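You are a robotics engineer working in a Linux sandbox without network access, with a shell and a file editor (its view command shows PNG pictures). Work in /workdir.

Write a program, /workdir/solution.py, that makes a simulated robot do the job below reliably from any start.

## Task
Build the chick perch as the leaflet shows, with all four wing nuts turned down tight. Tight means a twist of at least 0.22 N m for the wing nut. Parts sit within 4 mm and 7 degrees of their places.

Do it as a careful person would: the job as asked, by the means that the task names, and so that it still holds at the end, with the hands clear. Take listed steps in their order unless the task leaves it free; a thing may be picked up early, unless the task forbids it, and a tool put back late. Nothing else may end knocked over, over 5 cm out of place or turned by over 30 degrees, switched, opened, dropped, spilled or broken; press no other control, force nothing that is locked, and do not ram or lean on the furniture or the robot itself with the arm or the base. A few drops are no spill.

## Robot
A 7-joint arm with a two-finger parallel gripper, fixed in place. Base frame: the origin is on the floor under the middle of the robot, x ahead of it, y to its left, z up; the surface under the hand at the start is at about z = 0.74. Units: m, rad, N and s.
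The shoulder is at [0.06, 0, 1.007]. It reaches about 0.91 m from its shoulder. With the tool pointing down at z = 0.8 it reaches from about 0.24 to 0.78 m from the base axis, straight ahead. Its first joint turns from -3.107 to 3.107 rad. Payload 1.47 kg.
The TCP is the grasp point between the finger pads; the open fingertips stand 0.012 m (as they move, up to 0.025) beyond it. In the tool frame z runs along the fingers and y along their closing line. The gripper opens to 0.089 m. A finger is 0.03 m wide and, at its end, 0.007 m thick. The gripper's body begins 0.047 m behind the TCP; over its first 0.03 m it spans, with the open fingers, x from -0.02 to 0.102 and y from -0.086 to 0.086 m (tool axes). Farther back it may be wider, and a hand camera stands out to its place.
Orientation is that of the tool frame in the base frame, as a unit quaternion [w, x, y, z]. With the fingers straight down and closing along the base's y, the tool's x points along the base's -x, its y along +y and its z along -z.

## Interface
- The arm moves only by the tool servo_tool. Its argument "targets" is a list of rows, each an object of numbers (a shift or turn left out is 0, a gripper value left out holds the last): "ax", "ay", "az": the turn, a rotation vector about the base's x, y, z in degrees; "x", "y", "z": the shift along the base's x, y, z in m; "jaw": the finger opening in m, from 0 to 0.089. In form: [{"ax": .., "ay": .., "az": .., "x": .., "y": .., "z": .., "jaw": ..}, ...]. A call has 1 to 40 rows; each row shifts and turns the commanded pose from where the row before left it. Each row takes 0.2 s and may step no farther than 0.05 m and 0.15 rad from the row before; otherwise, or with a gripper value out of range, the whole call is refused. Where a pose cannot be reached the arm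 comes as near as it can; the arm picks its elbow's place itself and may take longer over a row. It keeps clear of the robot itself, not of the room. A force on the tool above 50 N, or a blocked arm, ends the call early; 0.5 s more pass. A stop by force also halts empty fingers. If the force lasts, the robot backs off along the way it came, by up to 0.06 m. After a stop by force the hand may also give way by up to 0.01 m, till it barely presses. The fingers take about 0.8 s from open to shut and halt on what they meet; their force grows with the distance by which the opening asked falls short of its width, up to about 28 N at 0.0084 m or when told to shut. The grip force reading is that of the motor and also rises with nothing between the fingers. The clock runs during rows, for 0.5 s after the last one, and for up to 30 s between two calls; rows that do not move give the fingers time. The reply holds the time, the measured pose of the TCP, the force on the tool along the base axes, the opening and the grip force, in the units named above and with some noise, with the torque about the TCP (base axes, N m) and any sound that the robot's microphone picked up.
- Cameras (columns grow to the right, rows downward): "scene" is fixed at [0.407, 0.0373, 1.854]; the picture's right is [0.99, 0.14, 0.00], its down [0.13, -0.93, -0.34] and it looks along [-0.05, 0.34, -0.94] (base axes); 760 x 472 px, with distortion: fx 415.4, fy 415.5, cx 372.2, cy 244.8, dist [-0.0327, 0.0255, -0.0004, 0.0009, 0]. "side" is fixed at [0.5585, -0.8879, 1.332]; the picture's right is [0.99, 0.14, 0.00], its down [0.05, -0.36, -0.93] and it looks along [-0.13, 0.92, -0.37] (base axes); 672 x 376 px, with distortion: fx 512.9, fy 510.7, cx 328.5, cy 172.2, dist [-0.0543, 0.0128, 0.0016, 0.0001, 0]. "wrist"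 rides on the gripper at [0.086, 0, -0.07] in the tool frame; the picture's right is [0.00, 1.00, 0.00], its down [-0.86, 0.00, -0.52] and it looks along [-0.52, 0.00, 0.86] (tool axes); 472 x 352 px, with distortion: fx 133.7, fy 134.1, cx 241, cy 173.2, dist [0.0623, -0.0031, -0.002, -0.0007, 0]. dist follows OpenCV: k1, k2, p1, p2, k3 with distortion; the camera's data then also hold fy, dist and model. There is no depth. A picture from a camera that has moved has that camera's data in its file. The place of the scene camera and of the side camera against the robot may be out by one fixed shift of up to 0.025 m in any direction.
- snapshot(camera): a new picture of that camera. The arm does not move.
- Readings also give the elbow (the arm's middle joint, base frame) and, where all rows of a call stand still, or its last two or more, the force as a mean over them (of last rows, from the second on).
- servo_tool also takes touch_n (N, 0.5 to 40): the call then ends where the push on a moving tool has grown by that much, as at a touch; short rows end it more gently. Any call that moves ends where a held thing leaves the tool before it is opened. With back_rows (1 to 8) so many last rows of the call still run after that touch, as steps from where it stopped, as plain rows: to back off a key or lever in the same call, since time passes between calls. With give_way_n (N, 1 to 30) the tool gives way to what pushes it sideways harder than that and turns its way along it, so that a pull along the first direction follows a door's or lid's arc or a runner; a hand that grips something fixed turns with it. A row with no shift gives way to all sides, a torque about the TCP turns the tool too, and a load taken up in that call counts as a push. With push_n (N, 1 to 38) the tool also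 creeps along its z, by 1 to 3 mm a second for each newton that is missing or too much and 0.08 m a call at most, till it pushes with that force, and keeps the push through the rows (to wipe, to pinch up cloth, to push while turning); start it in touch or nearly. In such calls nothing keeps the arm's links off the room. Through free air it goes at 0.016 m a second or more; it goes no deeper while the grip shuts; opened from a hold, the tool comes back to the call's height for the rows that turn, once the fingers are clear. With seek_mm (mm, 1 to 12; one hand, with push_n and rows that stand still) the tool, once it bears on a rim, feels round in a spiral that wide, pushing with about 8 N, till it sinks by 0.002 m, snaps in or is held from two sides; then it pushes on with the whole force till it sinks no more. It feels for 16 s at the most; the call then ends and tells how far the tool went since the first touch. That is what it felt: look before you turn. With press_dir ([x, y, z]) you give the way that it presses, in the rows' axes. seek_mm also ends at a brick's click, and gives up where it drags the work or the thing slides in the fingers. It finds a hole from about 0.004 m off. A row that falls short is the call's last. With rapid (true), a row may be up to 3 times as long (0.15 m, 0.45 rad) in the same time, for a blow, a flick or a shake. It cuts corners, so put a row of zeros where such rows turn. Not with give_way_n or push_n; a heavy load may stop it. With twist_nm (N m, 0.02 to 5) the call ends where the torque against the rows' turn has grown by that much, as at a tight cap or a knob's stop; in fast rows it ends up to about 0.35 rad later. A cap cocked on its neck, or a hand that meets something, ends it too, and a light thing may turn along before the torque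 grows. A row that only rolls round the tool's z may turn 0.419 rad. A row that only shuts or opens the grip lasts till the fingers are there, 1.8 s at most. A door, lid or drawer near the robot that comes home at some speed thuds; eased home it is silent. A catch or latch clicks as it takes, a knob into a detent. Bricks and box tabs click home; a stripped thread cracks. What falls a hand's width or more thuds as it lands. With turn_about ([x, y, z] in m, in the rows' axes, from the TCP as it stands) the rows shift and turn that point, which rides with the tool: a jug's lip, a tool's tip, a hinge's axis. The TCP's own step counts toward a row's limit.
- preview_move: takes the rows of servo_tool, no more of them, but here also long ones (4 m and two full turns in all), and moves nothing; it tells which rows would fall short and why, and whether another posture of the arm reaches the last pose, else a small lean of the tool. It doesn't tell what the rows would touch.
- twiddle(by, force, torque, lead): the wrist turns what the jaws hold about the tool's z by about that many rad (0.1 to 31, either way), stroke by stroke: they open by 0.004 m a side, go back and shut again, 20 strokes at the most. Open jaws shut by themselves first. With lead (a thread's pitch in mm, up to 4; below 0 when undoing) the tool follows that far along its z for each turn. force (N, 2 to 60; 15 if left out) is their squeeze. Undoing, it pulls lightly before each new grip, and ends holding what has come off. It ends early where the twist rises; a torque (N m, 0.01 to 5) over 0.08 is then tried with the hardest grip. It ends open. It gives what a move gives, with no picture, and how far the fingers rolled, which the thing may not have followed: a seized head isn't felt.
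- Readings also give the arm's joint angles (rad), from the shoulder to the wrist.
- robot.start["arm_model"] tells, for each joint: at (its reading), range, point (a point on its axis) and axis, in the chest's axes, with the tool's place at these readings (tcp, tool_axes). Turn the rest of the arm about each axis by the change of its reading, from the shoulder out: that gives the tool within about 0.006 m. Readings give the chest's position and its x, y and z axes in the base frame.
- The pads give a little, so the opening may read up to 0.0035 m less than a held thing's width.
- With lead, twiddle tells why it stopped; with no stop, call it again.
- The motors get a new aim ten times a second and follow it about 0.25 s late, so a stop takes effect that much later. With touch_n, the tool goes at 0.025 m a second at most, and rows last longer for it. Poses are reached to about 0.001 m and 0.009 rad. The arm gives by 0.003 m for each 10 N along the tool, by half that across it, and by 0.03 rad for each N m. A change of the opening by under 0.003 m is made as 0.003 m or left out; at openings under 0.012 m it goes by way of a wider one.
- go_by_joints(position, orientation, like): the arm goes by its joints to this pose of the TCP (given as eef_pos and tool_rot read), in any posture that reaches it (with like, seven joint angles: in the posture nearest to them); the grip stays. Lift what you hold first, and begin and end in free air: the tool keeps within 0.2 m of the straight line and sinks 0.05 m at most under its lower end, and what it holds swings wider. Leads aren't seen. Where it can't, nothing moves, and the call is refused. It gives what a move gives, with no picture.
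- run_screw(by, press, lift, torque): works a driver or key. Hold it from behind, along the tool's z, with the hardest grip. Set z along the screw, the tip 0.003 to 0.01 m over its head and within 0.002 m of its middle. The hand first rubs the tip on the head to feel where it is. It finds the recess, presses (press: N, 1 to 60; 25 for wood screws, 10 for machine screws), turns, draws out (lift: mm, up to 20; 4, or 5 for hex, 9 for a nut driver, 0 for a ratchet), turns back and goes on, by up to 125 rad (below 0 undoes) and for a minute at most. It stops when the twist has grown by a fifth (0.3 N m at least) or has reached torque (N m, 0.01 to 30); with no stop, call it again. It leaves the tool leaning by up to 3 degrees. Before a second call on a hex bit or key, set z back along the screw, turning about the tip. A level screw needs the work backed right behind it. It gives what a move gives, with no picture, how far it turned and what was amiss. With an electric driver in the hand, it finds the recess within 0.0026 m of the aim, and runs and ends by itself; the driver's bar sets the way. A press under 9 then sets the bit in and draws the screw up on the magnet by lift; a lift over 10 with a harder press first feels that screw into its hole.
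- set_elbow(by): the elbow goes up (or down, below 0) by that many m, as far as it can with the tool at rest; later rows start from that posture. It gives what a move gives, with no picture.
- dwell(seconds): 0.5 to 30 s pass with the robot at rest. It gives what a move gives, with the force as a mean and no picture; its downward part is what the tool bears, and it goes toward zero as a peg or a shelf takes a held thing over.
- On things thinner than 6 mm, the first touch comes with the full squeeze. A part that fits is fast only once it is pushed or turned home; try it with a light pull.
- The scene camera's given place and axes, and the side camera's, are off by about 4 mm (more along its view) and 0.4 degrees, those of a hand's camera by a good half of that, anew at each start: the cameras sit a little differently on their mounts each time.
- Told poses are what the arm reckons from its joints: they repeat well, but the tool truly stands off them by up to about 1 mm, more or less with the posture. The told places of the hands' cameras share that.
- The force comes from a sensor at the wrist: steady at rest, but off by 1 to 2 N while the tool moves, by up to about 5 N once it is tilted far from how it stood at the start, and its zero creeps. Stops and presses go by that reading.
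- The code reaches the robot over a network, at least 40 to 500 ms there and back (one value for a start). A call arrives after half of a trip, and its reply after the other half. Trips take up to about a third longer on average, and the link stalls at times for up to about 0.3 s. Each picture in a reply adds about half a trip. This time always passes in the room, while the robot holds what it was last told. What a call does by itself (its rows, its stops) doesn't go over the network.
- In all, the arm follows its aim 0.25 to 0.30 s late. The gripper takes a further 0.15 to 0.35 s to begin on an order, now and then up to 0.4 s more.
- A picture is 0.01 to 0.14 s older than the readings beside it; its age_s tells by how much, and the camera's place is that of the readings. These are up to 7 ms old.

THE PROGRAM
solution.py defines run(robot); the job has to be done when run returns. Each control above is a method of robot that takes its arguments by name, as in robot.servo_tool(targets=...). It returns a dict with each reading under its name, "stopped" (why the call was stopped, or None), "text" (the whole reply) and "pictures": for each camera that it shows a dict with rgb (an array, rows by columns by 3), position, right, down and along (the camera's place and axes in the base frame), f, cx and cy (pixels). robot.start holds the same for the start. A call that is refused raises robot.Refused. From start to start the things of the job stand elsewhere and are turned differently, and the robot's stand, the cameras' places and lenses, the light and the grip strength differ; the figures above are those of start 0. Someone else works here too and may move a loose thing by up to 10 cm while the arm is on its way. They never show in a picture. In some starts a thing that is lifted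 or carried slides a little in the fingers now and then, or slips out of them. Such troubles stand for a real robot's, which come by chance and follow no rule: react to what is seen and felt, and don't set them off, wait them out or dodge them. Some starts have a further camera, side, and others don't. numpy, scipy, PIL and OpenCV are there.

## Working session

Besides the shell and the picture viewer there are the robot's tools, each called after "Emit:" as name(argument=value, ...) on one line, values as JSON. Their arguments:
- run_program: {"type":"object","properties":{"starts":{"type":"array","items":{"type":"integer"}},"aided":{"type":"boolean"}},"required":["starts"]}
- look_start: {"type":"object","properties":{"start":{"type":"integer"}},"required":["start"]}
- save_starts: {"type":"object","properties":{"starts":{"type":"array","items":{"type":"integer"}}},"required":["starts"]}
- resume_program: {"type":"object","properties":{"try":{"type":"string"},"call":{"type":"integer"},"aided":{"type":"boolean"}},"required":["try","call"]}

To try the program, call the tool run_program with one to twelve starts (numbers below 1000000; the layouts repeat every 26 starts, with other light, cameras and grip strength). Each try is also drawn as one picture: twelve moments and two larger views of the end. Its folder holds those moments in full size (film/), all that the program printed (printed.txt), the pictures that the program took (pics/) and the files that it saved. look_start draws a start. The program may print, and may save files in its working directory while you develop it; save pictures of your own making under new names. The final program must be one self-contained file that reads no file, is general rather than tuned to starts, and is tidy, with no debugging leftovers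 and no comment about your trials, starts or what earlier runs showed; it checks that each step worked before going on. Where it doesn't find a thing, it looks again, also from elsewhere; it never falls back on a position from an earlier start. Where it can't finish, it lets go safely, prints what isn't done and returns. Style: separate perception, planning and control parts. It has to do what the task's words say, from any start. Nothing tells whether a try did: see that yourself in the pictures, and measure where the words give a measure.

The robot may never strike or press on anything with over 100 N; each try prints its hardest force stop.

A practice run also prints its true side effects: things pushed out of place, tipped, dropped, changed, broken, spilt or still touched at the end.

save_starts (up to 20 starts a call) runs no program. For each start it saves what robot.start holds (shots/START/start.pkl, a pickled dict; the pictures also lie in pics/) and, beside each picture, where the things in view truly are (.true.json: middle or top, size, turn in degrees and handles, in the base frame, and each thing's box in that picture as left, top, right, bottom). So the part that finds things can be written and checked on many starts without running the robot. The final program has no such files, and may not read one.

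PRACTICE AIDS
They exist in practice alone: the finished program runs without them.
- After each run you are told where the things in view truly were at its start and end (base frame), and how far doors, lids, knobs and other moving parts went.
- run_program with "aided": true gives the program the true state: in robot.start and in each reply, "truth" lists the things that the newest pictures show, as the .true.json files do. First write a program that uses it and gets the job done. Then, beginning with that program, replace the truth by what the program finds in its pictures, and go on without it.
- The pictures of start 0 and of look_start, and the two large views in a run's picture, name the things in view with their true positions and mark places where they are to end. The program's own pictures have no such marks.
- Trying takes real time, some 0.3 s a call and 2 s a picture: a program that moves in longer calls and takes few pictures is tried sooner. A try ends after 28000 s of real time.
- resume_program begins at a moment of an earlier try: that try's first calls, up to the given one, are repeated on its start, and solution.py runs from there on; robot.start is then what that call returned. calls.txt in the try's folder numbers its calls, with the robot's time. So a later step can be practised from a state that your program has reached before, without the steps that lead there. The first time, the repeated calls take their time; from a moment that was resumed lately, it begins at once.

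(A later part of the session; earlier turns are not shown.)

Emit:
run_program(starts=[261,262,268,281,263,265,267,269], aided=true)

```text
start 261: the program ran to its end; ended at 1096 s after 506 calls; force stops 0; side effects: none; picture: runs/046_start261/film.png
truly, at the start (base frame, m): pale rail middle [0.523, 0.379, 0.749], turned -5.0 degrees; stained rail middle [0.466, 0.452, 0.749], turned -2.0 degrees; stained rail middle [0.466, 0.592, 0.749], turned -168.0 degrees; round spacer middle [0.37, -0.092, 0.762], turned 99.0 degrees; round spacer middle [0.69, -0.259, 0.762], turned -168.0 degrees; round spacer middle [0.335, -0.308, 0.762], turned 122.0 degrees; round spacer middle [0.457, -0.224, 0.762], turned -41.0 degrees; round spacer middle [0.666, -0.335, 0.762], turned -70.0 degrees; round spacer middle [0.67, -0.179, 0.762], turned -126.0 degrees; wooden peg middle [0.533, -0.123, 0.77], turned -156.0 degrees; wooden peg middle [0.374, -0.219, 0.767], turned 104.0 degrees; treat cup middle [0.565, -0.2, 0.784], turned -90.0 degrees; small mirror middle [0.565, -0.275, 0.806], turned 0.0 degrees; wing nut middle [0.465, -0.099, 0.75], turned 95.0 degrees; wing nut middle [0.631, -0.265, 0.75], turned 91.0 degrees; wing nut middle [0.29, 0.043, 0.75], turned -53.0 degrees
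truly, at the end (base frame, m): pale rail middle [0.38, 0.151, 0.779], turned 90.0 degrees; stained rail middle [0.465, 0.15, 0.832], turned 90.0 degrees; stained rail middle [0.55, 0.15, 0.877], turned 90.0 degrees; round spacer middle [0.466, 0.026, 0.8], turned 143.0 degrees; round spacer middle [0.551, 0.025, 0.845], turned -153.0 degrees; round spacer middle [0.464, 0.275, 0.8], turned -162.0 degrees; round spacer middle [0.549, 0.275, 0.845], turned -13.0 degrees; round spacer middle [0.551, 0.025, 0.8], turned -50.0 degrees; round spacer middle [0.55, 0.275, 0.8], turned -67.0 degrees; wooden peg middle [0.38, 0.026, 0.779], turned -120.0 degrees; wooden peg middle [0.38, 0.275, 0.779], turned -177.0 degrees; treat cup middle [0.565, -0.2, 0.784], turned -90.0 degrees; small mirror middle [0.565, -0.275, 0.806], turned 0.0 degrees; wing nut middle [0.465, -0.099, 0.75], turned 95.0 degrees; wing nut middle [0.631, -0.265, 0.75], turned 91.0 degrees; wing nut middle [0.29, 0.043, 0.75], turned -53.0 degrees
drop pale rail
#100 pale rail slipped out of fingers
#136 pale rail slipped out of fingers
drop stained rail
#382 stained rail slipped out of fingers
drop stained rail
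#452 stained rail slipped out of fingers
The chick perch is built.
cpu 95 s, views 138, calls 506

start 262: the program ran to its end; ended at 1877 s after 725 calls; force stops 0; side effects: none; picture: runs/046_start262/film.png
truly, at the start (base frame, m): pale rail middle [0.154, 0.6, 0.749], turned 46.0 degrees; stained rail middle [0.092, 0.653, 0.749], turned 37.0 degrees; stained rail middle [0.005, 0.741, 0.749], turned -133.0 degrees; round spacer middle [0.504, 0.098, 0.762], turned -56.0 degrees; round spacer middle [0.697, 0.083, 0.762], turned 48.0 degrees; round spacer middle [0.36, 0.191, 0.762], turned 48.0 degrees; round spacer middle [0.434, 0.114, 0.762], turned -122.0 degrees; round spacer middle [0.277, 0.201, 0.762], turned -34.0 degrees; round spacer middle [0.515, -0.003, 0.762], turned 143.0 degrees; wooden peg middle [0.707, 0.139, 0.767], turned -46.0 degrees; wooden peg middle [0.585, 0.348, 0.767], turned -29.0 degrees; treat cup middle [0.612, 0.258, 0.784], turned -45.0 degrees; small mirror middle [0.665, 0.205, 0.806], turned 45.0 degrees; wing nut middle [0.596, 0.056, 0.75], turned -107.0 degrees; wing nut middle [0.563, 0.191, 0.75], turned -32.0 degrees; wing nut middle [0.515, 0.267, 0.75], turned 78.0 degrees
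truly, at the end (base frame, m): pale rail middle [0.234, 0.375, 0.779], turned 135.0 degrees; stained rail middle [0.294, 0.435, 0.832], turned 135.0 degrees; stained rail middle [0.354, 0.495, 0.877], turned -45.0 degrees; round spacer middle [0.205, 0.523, 0.8], turned 4.0 degrees; round spacer middle [0.266, 0.583, 0.845], turned 108.0 degrees; round spacer middle [0.443, 0.406, 0.845], turned 63.0 degrees; round spacer middle [0.265, 0.583, 0.8], turned -55.0 degrees; round spacer middle [0.383, 0.346, 0.8], turned -3.0 degrees; round spacer middle [0.442, 0.407, 0.8], turned -175.0 degrees; wooden peg middle [0.322, 0.286, 0.779], turned -19.0 degrees; wooden peg middle [0.146, 0.463, 0.779], turned -6.0 degrees; treat cup middle [0.612, 0.258, 0.784], turned -45.0 degrees; small mirror middle [0.665, 0.205, 0.806], turned 45.0 degrees; wing nut middle [0.596, 0.056, 0.75], turned -107.0 degrees; wing nut middle [0.563, 0.191, 0.75], turned -32.0 degrees; wing nut middle [0.515, 0.267, 0.75], turned 78.0 degrees
drop pale rail
#102 pale rail slipped out of fingers
#315 rail's hole is not where it seemed to be
drop stained rail
#552 stained rail slipped out of fingers
#556 stained rail is not at its place
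#585 stained rail slipped out of fingers
drop stained rail
#657 stained rail slipped out of fingers
The chick perch is built.
cpu 262 s, views 230, calls 725

start 268: the program ran to its end; ended at 1403 s after 681 calls; force stops 0; side effects: none; picture: runs/046_start268/film.png
truly, at the start (base frame, m): pale rail middle [0.212, 0.531, 0.749], turned 49.0 degrees; stained rail middle [0.118, 0.583, 0.749], turned 55.0 degrees; stained rail middle [0.018, 0.651, 0.749], turned 41.0 degrees; round spacer middle [0.653, 0.094, 0.762], turned -97.0 degrees; round spacer middle [0.651, 0.435, 0.762], turned 118.0 degrees; round spacer middle [0.841, 0.239, 0.762], turned 19.0 degrees; round spacer middle [0.641, -0.074, 0.762], turned -88.0 degrees; round spacer middle [0.484, 0.042, 0.762], turned -134.0 degrees; round spacer middle [0.496, 0.127, 0.762], turned -25.0 degrees; wooden peg middle [0.554, 0.095, 0.767], turned 169.0 degrees; wooden peg middle [0.618, 0.194, 0.767], turned -12.0 degrees; treat cup middle [0.682, 0.187, 0.784], turned -45.0 degrees; small mirror middle [0.735, 0.134, 0.806], turned 45.0 degrees; wing nut middle [0.577, 0.426, 0.75], turned -118.0 degrees; wing nut middle [0.283, 0.217, 0.75], turned -20.0 degrees; wing nut middle [0.721, 0.038, 0.75], turned 176.0 degrees
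truly, at the end (base frame, m): pale rail middle [0.304, 0.304, 0.779], turned -45.0 degrees; stained rail middle [0.365, 0.363, 0.832], turned 135.0 degrees; stained rail middle [0.424, 0.425, 0.877], turned 135.0 degrees; round spacer middle [0.277, 0.452, 0.8], turned -22.0 degrees; round spacer middle [0.513, 0.337, 0.845], turned 118.0 degrees; round spacer middle [0.337, 0.513, 0.845], turned 66.0 degrees; round spacer middle [0.453, 0.276, 0.8], turned -73.0 degrees; round spacer middle [0.337, 0.513, 0.8], turned -68.0 degrees; round spacer middle [0.513, 0.336, 0.8], turned -16.0 degrees; wooden peg middle [0.393, 0.215, 0.779], turned -180.0 degrees; wooden peg middle [0.216, 0.393, 0.779], turned -162.0 degrees; treat cup middle [0.682, 0.187, 0.784], turned -45.0 degrees; small mirror middle [0.735, 0.134, 0.806], turned 45.0 degrees; wing nut middle [0.577, 0.426, 0.75], turned -118.0 degrees; wing nut middle [0.283, 0.217, 0.75], turned -20.0 degrees; wing nut middle [0.721, 0.038, 0.75], turned 176.0 degrees
drop pale rail
#93 pale rail slipped out of fingers
#415 spacer slipped out of fingers
#439 spacer slipped out of fingers
drop stained rail
#578 stained rail slipped out of fingers
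drop stained rail
#627 stained rail slipped out of fingers
The chick perch is built.
cpu 223 s, views 221, calls 681

start 281: the program ran to its end; ended at 1303 s after 555 calls; force stops 0; side effects: none; picture: runs/046_start281/film.png
truly, at the start (base frame, m): pale rail middle [0.152, 0.574, 0.749], turned 45.0 degrees; stained rail middle [0.075, 0.64, 0.749], turned 50.0 degrees; stained rail middle [-0.006, 0.749, 0.749], turned -123.0 degrees; round spacer middle [0.33, 0.169, 0.762], turned 49.0 degrees; round spacer middle [0.503, 0.044, 0.762], turned 9.0 degrees; round spacer middle [0.468, 0.236, 0.762], turned 26.0 degrees; round spacer middle [0.63, -0.005, 0.762], turned 120.0 degrees; round spacer middle [0.544, 0.12, 0.762], turned -157.0 degrees; round spacer middle [0.758, 0.267, 0.762], turned -176.0 degrees; wooden peg middle [0.537, 0.513, 0.767], turned 11.0 degrees; wooden peg middle [0.657, 0.417, 0.767], turned -27.0 degrees; treat cup middle [0.647, 0.223, 0.784], turned -45.0 degrees; small mirror middle [0.7, 0.17, 0.806], turned 45.0 degrees; wing nut middle [0.241, 0.256, 0.75], turned -136.0 degrees; wing nut middle [0.694, 0.095, 0.75], turned -5.0 degrees; wing nut middle [0.355, 0.112, 0.75], turned -38.0 degrees
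truly, at the end (base frame, m): pale rail middle [0.268, 0.339, 0.779], turned 135.0 degrees; stained rail middle [0.329, 0.399, 0.832], turned 136.0 degrees; stained rail middle [0.388, 0.46, 0.877], turned -45.0 degrees; round spacer middle [0.418, 0.311, 0.8], turned 33.0 degrees; round spacer middle [0.24, 0.487, 0.8], turned 85.0 degrees; round spacer middle [0.478, 0.371, 0.845], turned 70.0 degrees; round spacer middle [0.478, 0.372, 0.8], turned 166.0 degrees; round spacer middle [0.3, 0.549, 0.8], turned -108.0 degrees; round spacer middle [0.301, 0.549, 0.845], turned -138.0 degrees; wooden peg middle [0.357, 0.251, 0.779], turned 13.0 degrees; wooden peg middle [0.18, 0.427, 0.779], turned 20.0 degrees; treat cup middle [0.647, 0.223, 0.784], turned -45.0 degrees; small mirror middle [0.7, 0.17, 0.806], turned 45.0 degrees; wing nut middle [0.241, 0.256, 0.75], turned -136.0 degrees; wing nut middle [0.694, 0.095, 0.75], turned -5.0 degrees; wing nut middle [0.355, 0.112, 0.75], turned -38.0 degrees
drop pale rail
#90 pale rail slipped out of fingers
#227 spacer slipped out of fingers
drop stained rail
#372 stained rail slipped out of fingers
#417 stained rail slipped out of fingers
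drop stained rail
#474 stained rail slipped out of fingers
The chick perch is built.
cpu 131 s, views 155, calls 555

start 263: the program ran to its end; ended at 1420 s after 653 calls; force stops 0; side effects: none; picture: runs/046_start263/film.png
truly, at the start (base frame, m): pale rail middle [0.076, 0.606, 0.749], turned 39.0 degrees; stained rail middle [0.034, 0.705, 0.749], turned 45.0 degrees; stained rail middle [-0.068, 0.759, 0.749], turned 47.0 degrees; round spacer middle [0.425, 0.121, 0.762], turned -102.0 degrees; round spacer middle [0.316, 0.225, 0.762], turned -70.0 degrees; round spacer middle [0.753, 0.302, 0.762], turned 103.0 degrees; round spacer middle [0.443, 0.546, 0.762], turned -75.0 degrees; round spacer middle [0.541, 0.116, 0.762], turned 31.0 degrees; round spacer middle [0.649, 0.155, 0.762], turned -71.0 degrees; wooden peg middle [0.332, 0.634, 0.767], turned 6.0 degrees; wooden peg middle [0.562, 0.19, 0.767], turned 160.0 degrees; treat cup middle [0.576, 0.293, 0.784], turned -45.0 degrees; small mirror middle [0.629, 0.24, 0.806], turned 45.0 degrees; wing nut middle [0.481, 0.598, 0.75], turned -170.0 degrees; wing nut middle [0.585, 0.393, 0.75], turned -179.0 degrees; wing nut middle [0.678, 0.264, 0.75], turned -138.0 degrees
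truly, at the end (base frame, m): pale rail middle [0.198, 0.411, 0.779], turned -45.0 degrees; stained rail middle [0.258, 0.471, 0.832], turned 135.0 degrees; stained rail middle [0.319, 0.531, 0.877], turned 135.0 degrees; round spacer middle [0.23, 0.619, 0.8], turned -28.0 degrees; round spacer middle [0.17, 0.56, 0.8], turned -40.0 degrees; round spacer middle [0.23, 0.62, 0.845], turned 149.0 degrees; round spacer middle [0.347, 0.383, 0.8], turned -60.0 degrees; round spacer middle [0.407, 0.442, 0.8], turned 58.0 degrees; round spacer middle [0.407, 0.443, 0.845], turned -28.0 degrees; wooden peg middle [0.11, 0.498, 0.78], turned -120.0 degrees; wooden peg middle [0.287, 0.322, 0.779], turned -150.0 degrees; treat cup middle [0.576, 0.293, 0.784], turned -45.0 degrees; small mirror middle [0.629, 0.24, 0.806], turned 45.0 degrees; wing nut middle [0.481, 0.598, 0.75], turned -170.0 degrees; wing nut middle [0.585, 0.393, 0.75], turned -179.0 degrees; wing nut middle [0.678, 0.264, 0.75], turned -138.0 degrees
drop pale rail
#89 pale rail slipped out of fingers
#93 pale rail is not at its place
drop stained rail
#540 stained rail slipped out of fingers
drop stained rail
#590 stained rail slipped out of fingers
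The chick perch is built.
cpu 206 s, views 203, calls 653

start 265: the program ran to its end; ended at 1047 s after 499 calls; force stops 0; side effects: none; picture: runs/046_start265/film.png
truly, at the start (base frame, m): pale rail middle [0.435, 0.384, 0.749], turned -6.0 degrees; stained rail middle [0.46, 0.453, 0.749], turned 0.0 degrees; stained rail middle [0.46, 0.553, 0.749], turned 10.0 degrees; round spacer middle [0.415, -0.07, 0.762], turned 95.0 degrees; round spacer middle [0.409, -0.233, 0.762], turned -117.0 degrees; round spacer middle [0.655, -0.29, 0.762], turned -17.0 degrees; round spacer middle [0.665, -0.001, 0.762], turned 154.0 degrees; round spacer middle [0.294, -0.251, 0.762], turned 98.0 degrees; round spacer middle [0.429, -0.305, 0.762], turned -125.0 degrees; wooden peg middle [0.672, -0.159, 0.767], turned 111.0 degrees; wooden peg middle [0.519, -0.108, 0.767], turned -167.0 degrees; treat cup middle [0.565, -0.2, 0.784], turned -90.0 degrees; small mirror middle [0.565, -0.275, 0.806], turned 0.0 degrees; wing nut middle [0.587, -0.352, 0.75], turned -15.0 degrees; wing nut middle [0.277, 0.101, 0.75], turned 23.0 degrees; wing nut middle [0.328, -0.062, 0.75], turned -10.0 degrees
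truly, at the end (base frame, m): pale rail middle [0.38, 0.151, 0.779], turned 90.0 degrees; stained rail middle [0.55, 0.151, 0.877], turned 90.0 degrees; stained rail middle [0.466, 0.151, 0.832], turned 90.0 degrees; round spacer middle [0.466, 0.276, 0.8], turned 136.0 degrees; round spacer middle [0.466, 0.025, 0.8], turned -57.0 degrees; round spacer middle [0.551, 0.025, 0.845], turned 21.0 degrees; round spacer middle [0.551, 0.025, 0.8], turned 162.0 degrees; round spacer middle [0.551, 0.275, 0.8], turned 163.0 degrees; round spacer middle [0.551, 0.276, 0.845], turned -49.0 degrees; wooden peg middle [0.38, 0.025, 0.779], turned 126.0 degrees; wooden peg middle [0.38, 0.275, 0.779], turned -129.0 degrees; treat cup middle [0.565, -0.2, 0.784], turned -90.0 degrees; small mirror middle [0.565, -0.275, 0.806], turned 0.0 degrees; wing nut middle [0.587, -0.352, 0.75], turned -15.0 degrees; wing nut middle [0.277, 0.101, 0.75], turned 23.0 degrees; wing nut middle [0.325, -0.062, 0.75], turned -14.0 degrees
drop pale rail
#94 pale rail slipped out of fingers
drop stained rail
#332 stained rail slipped out of fingers
#386 stained rail slipped out of fingers
drop stained rail
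#437 stained rail slipped out of fingers
#442 stained rail is not at its place
The chick perch is built.
cpu 101 s, views 134, calls 499

start 267: the program ran to its end; ended at 1159 s after 567 calls; force stops 0; side effects: none; picture: runs/046_start267/film.png
truly, at the start (base frame, m): pale rail middle [0.419, 0.439, 0.749], turned -1.0 degrees; stained rail middle [0.446, 0.51, 0.749], turned -3.0 degrees; stained rail middle [0.491, 0.583, 0.749], turned -179.0 degrees; round spacer middle [0.417, -0.012, 0.762], turned -172.0 degrees; round spacer middle [0.335, -0.163, 0.762], turned 15.0 degrees; round spacer middle [0.36, -0.093, 0.762], turned 147.0 degrees; round spacer middle [0.521, -0.01, 0.762], turned -30.0 degrees; round spacer middle [0.692, 0.146, 0.762], turned -14.0 degrees; round spacer middle [0.302, 0.089, 0.762], turned -107.0 degrees; wooden peg middle [0.788, -0.128, 0.767], turned -32.0 degrees; wooden peg middle [0.371, -0.301, 0.767], turned -175.0 degrees; treat cup middle [0.565, -0.15, 0.784], turned -90.0 degrees; small mirror middle [0.565, -0.225, 0.806], turned 0.0 degrees; wing nut middle [0.498, -0.176, 0.75], turned -77.0 degrees; wing nut middle [0.634, -0.145, 0.75], turned 14.0 degrees; wing nut middle [0.648, 0.087, 0.75], turned 163.0 degrees
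truly, at the end (base frame, m): pale rail middle [0.38, 0.2, 0.779], turned 90.0 degrees; stained rail middle [0.464, 0.2, 0.832], turned -89.0 degrees; stained rail middle [0.55, 0.202, 0.877], turned 90.0 degrees; round spacer middle [0.465, 0.076, 0.8], turned -140.0 degrees; round spacer middle [0.551, 0.076, 0.8], turned 60.0 degrees; round spacer middle [0.549, 0.326, 0.8], turned -160.0 degrees; round spacer middle [0.55, 0.326, 0.845], turned -126.0 degrees; round spacer middle [0.55, 0.076, 0.845], turned 107.0 degrees; round spacer middle [0.463, 0.326, 0.8], turned -77.0 degrees; wooden peg middle [0.378, 0.325, 0.779], turned 38.0 degrees; wooden peg middle [0.38, 0.075, 0.779], turned -114.0 degrees; treat cup middle [0.565, -0.15, 0.784], turned -90.0 degrees; small mirror middle [0.565, -0.225, 0.806], turned 0.0 degrees; wing nut middle [0.498, -0.176, 0.75], turned -77.0 degrees; wing nut middle [0.634, -0.145, 0.75], turned 14.0 degrees; wing nut middle [0.648, 0.087, 0.75], turned 163.0 degrees
drop pale rail
#101 pale rail slipped out of fingers
#106 pale rail is not at its place
#332 spacer is stuck
drop stained rail
#408 stained rail slipped out of fingers
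drop stained rail
#493 stained rail slipped out of fingers
The chick perch is built.
cpu 101 s, views 137, calls 567

start 269: the program ran to its end; ended at 1411 s after 623 calls; force stops 0; side effects: none; picture: runs/046_start269/film.png
truly, at the start (base frame, m): pale rail middle [0.485, 0.439, 0.749], turned -5.0 degrees; stained rail middle [0.51, 0.503, 0.749], turned 0.0 degrees; stained rail middle [0.488, 0.639, 0.749], turned 5.0 degrees; round spacer middle [0.327, -0.005, 0.762], turned -79.0 degrees; round spacer middle [0.453, -0.29, 0.762], turned -86.0 degrees; round spacer middle [0.491, -0.113, 0.762], turned 120.0 degrees; round spacer middle [0.573, -0.351, 0.762], turned -164.0 degrees; round spacer middle [0.401, -0.155, 0.762], turned -26.0 degrees; round spacer middle [0.471, -0.016, 0.762], turned -146.0 degrees; wooden peg middle [0.583, -0.294, 0.767], turned -141.0 degrees; wooden peg middle [0.679, 0.005, 0.767], turned 65.0 degrees; treat cup middle [0.615, -0.15, 0.784], turned -90.0 degrees; small mirror middle [0.615, -0.225, 0.806], turned 0.0 degrees; wing nut middle [0.375, -0.244, 0.75], turned 142.0 degrees; wing nut middle [0.677, 0.091, 0.75], turned -56.0 degrees; wing nut middle [0.722, -0.218, 0.75], turned 144.0 degrees
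truly, at the end (base frame, m): pale rail middle [0.43, 0.2, 0.779], turned 90.0 degrees; stained rail middle [0.428, -0.194, 0.758], turned -107.0 degrees; stained rail middle [0.515, 0.201, 0.832], turned 90.0 degrees; round spacer middle [0.599, 0.325, 0.8], turned -41.0 degrees; round spacer middle [0.601, 0.325, 0.845], turned -26.0 degrees; round spacer middle [0.601, 0.075, 0.8], turned 150.0 degrees; round spacer middle [0.516, 0.325, 0.8], turned -104.0 degrees; round spacer middle [0.601, 0.075, 0.845], turned 20.0 degrees; round spacer middle [0.516, 0.075, 0.8], turned -115.0 degrees; wooden peg middle [0.43, 0.325, 0.779], turned -44.0 degrees; wooden peg middle [0.43, 0.075, 0.779], turned 75.0 degrees; treat cup middle [0.615, -0.15, 0.784], turned -90.0 degrees; small mirror middle [0.615, -0.225, 0.806], turned 0.0 degrees; wing nut middle [0.375, -0.244, 0.75], turned 141.0 degrees; wing nut middle [0.677, 0.091, 0.75], turned -56.0 degrees; wing nut middle [0.722, -0.218, 0.75], turned 144.0 degrees
drop pale rail
#89 pale rail slipped out of fingers
drop stained rail
#326 stained rail slipped out of fingers
#372 fingers did not close well on stained rail
#389 stained rail cannot be got at
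#406 stained rail cannot be got at
drop stained rail
#423 stained rail slipped out of fingers
#499 stained rail cannot be got at
#516 stained rail cannot be got at
#533 stained rail cannot be got at
#550 stained rail cannot be got at
#567 stained rail cannot be got at
#584 stained rail cannot be got at
#601 stained rail cannot be got at
#618 stained rail cannot be got at
Stopped: the stained rail cannot be got at. Not done: put the rear stained rail on its bolts.
cpu 223 s, views 181, calls 623
```

```bash
cd /workdir; grep -v " set_e \| go_by \|    spot\| servo " runs/046_start269/log.txt | awk '/CHAOS stained/{n++} n>=1{print}' | grep -v "SEARCH.*score 0.0\|  > fetch\|  > hang\|  > recover\|  > locate" | cut -c1-125 | awk '/view/{v=$2; next} {print "v" v, $0}' | head -56; echo; grep -v " set_e \| go_by \|    spot\| servo " runs/046_start262/log.txt | awk '/CHAOS pale/{f=1} f{print} /hole is not/{exit}' | grep "SEARCH.*score 0.[1-9]\|view\|take\|grasp\|SETB" | awk '/view/{v=$2; next} {print "v" v, $0}' | cut -c1-125
```

```text
v !! CHAOS stained rail 15 24
v !! SETBACK the stained rail slipped out of the fingers
v     grasp cost 1.2 open 50 lean 12
v   > hunt stained rail  t=656
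v97     SEARCH stained rail score 0.51 at [525.6 246.6 795.1] lean 90 err[-0.4 -0.4  0.1] yaw0.3 tilt90
v98     fit stained rail 1 score 0.68 moved [-0.4  0.3  0. ] [0.3 0.7 0.1] err[-0.8 -0.1  0.2] yaw0.4 tilt90
v98     fit stained rail 1 score 0.68 moved [ 0. -0.  0.] [ 0. -0.  0.] err[-0.8 -0.1  0.2] yaw0.4 tilt90
v98     grasp cost 0.5 open 35 lean 1
v98   > take stained rail   t=693
v99     fit stained rail 2 score 0.72 moved [ 0.   1.  -0.1] [ 0.5  2.9 -0. ] err[-0.7  0.9  0.1] yaw0.4 tilt90
v99     fit stained rail 1 score 0.69 moved [ 0.  -0.  -0.1] [ 0.  0. -0.] err[-0.6  0.8  0.1] yaw0.4 tilt90
v99   > set_down t=710
v100     fit stained rail 1 score 0.79 moved [ 0.  -0.6  0.7] [ 0.  -0.6  0.1] err[-1.3  1.4 -0.1] yaw1.1 tilt46
v100   > let_go t=729
v101     fit stained rail 1 score 0.42 moved [-4.1 -0.2  0. ] [ 0.   0.  -0.9] err[-0.5 -4.  -8.5] yaw-0.4 tilt38
v101     grasp cost 0.1 open 50 lean 0
v101   > take stained rail   t=748
v102     fit stained rail 2 score 0.42 moved [ 2.1 -0.5 -0.2] [-0.   0.  -0.1] err[-1.  -3.9 -8.7] yaw-0.5 tilt38
v102     fit stained rail 1 score 0.43 moved [-0.  -0.1 -0. ] [ 0. -0.  0.] err[ 0.1 -0.3 -8.7] yaw-0.5 tilt38
v102 !! SETBACK the fingers did not close well on the stained rail
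v102     grasp cost 1.2 open 50 lean 12
v102   > hunt stained rail  t=776
v107     SEARCH stained rail score 0.62 at [ 428.8 -193.4  757.6] lean 38 err[-0.2  0.6 -0.4] yaw-0.3 tilt37
v108     fit stained rail 1 score 0.74 moved [ 0.2  0.1 -0.5] [-0.1  0.9 -0. ] err[ 0.   0.6 -0.9] yaw-0.4 tilt37
v108     fit stained rail 1 score 0.74 moved [-0.  -0.2 -0.2] [ 0. -0. -0.] err[ 0.   0.6 -1.1] yaw-0.4 tilt37
v108   > drag_out stained rail t=808
v108 !! SETBACK the stained rail cannot be got at
v108     grasp cost 1.2 open 50 lean 12
v108   > hunt stained rail  t=821
v113     SEARCH stained rail score 0.60 at [ 428.8 -193.4  758.4] lean 38 err[-0.2  0.6  0.4] yaw-0.3 tilt37
v114     fit stained rail 1 score 0.72 moved [ 0.2  0.3 -0.7] [0.3 0.6 0. ] err[ 0.   0.8 -0.3] yaw-0.3 tilt37
v114     fit stained rail 1 score 0.72 moved [ 0.  -0.2 -0.3] [ 0. -0. -0.] err[ 0.1  0.8 -0.7] yaw-0.3 tilt37
v114   > drag_out stained rail t=854
v114 !! SETBACK the stained rail cannot be got at
v114     grasp cost 1.2 open 50 lean 12
v115     fit stained rail 1 score 0.97 moved [-3.2  0.2  0.1] [ 0.  -0.  -0.1] err[-0.7 -0.9  0.1] yaw0.1 tilt0
v115     grasp cost 1.2 open 50 lean 12
v115   > take stained rail   t=876
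v116     fit stained rail 2 score 0.86 moved [ 0.8  0.1 -0.1] [ 0.  -0.  -0.2] err[ 0.1 -0.7  0.1] yaw-0.1 tilt0
v116     fit stained rail 1 score 0.78 moved [0.3 0.  0. ] [ 0. -0. -0.] err[ 0.2 -0.7  0.1] yaw-0.1 tilt0
v116   > present base   t=893
v116 !! CHAOS stained rail 9 23
v116 !! SETBACK the stained rail slipped out of the fingers
v116   > hunt stained rail  t=911
v121     SEARCH stained rail score 0.83 at [538.3 492.9 749. ] lean 0 err[-0.7 -1.1 -0. ] yaw-0.2 tilt0
v122     fit stained rail 1 score 0.96 moved [ 3.   0.7 -0. ] [-0.   0.   0.7] err[-0.7 -0.6 -0. ] yaw-0.2 tilt0
v122     grasp cost 0.1 open 50 lean 0
v122   > take stained rail   t=946
v123     fit stained rail 2 score 0.93 moved [0.5 0.3 0.3] [ 0.  -0.  -0.1] err[-0.1 -1.1  0.2] yaw-0.4 tilt0
v123     fit stained rail 1 score 0.93 moved [-0.   0.1  0.2] [-0.  0.  0.] err[-0.1 -1.3  0.4] yaw-0.4 tilt0
v123   > present base   t=961
v124     fit stained rail 1 score 0.83 moved [0.9 0.3 0.3] [-0.  -0.1 -0.3] err[-0.7 -1.  -0.2] yaw0.2 tilt0
v124     fit base 1 score 0.84 moved [-0.3 -0.2  0. ] [ 0.   0.  -0.1] 
v125     fit stained rail 1 score 0.79 moved [-0.2  0.3 -1.3] [-0.   0.8  0. ] err[-0.5 -0.7 -1.3] yaw-0.2 tilt0
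v125     fit base 2 score 0.82 moved [-0.1 -0.2 -0.1] [0. 0. 0.] 
v125   > work_in     t=976

v !! SETBACK the pale rail slipped out of the fingers
v42     SEARCH pale rail score 0.30 at [236.4 492.9 786. ] lean 0 err[-0.6  0.9 -1. ] yaw-0.0 tilt180
v47     SEARCH pale rail score 0.34 at [236.7 492.  786.1] lean 0 err[-0.3 -0.  -0.9] yaw-0.1 tilt180
v52     SEARCH pale rail score 0.26 at [236.4 493.5 785.7] lean 0 err[-0.6  1.5 -1.3] yaw-0.0 tilt180
v57     SEARCH pale rail score 0.24 at [236.  492.2 785.6] lean 0 err[-1.   0.2 -1.4] yaw-0.2 tilt180
v62     SEARCH pale rail score 0.25 at [236.2 493.1 785.9] lean 0 err[-0.8  1.1 -1.1] yaw-0.1 tilt180
v67     SEARCH pale rail score 0.29 at [237.  493.5 785.6] lean 0 err[-0.   1.5 -1.4] yaw0.2 tilt180
v72     SEARCH pale rail score 0.31 at [236.3 493.3 785.7] lean 0 err[-0.7  1.3 -1.3] yaw-0.1 tilt180
v77     SEARCH pale rail score 0.23 at [231.7 444.7 802.5] lean 57 err[ -5.3 -47.3  15.5] yaw5.5 tilt180
v82     SEARCH pale rail score 0.27 at [236.7 492.8 785.6] lean 0 err[-0.3  0.8 -1.4] yaw-0.1 tilt180
v87     SEARCH pale rail score 0.17 at [235.9 492.5 783.1] lean 3 err[-1.1  0.5 -3.9] yaw-0.1 tilt180
v92     SEARCH pale rail score 0.27 at [236.7 493.2 785.7] lean 0 err[-0.3  1.2 -1.3] yaw-0.0 tilt180
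v128     grasp cost 0.7 open 50 lean 0
v128   > take pale rail   t=825
v130 !! SETBACK the rail's hole is not where it seemed to be
```

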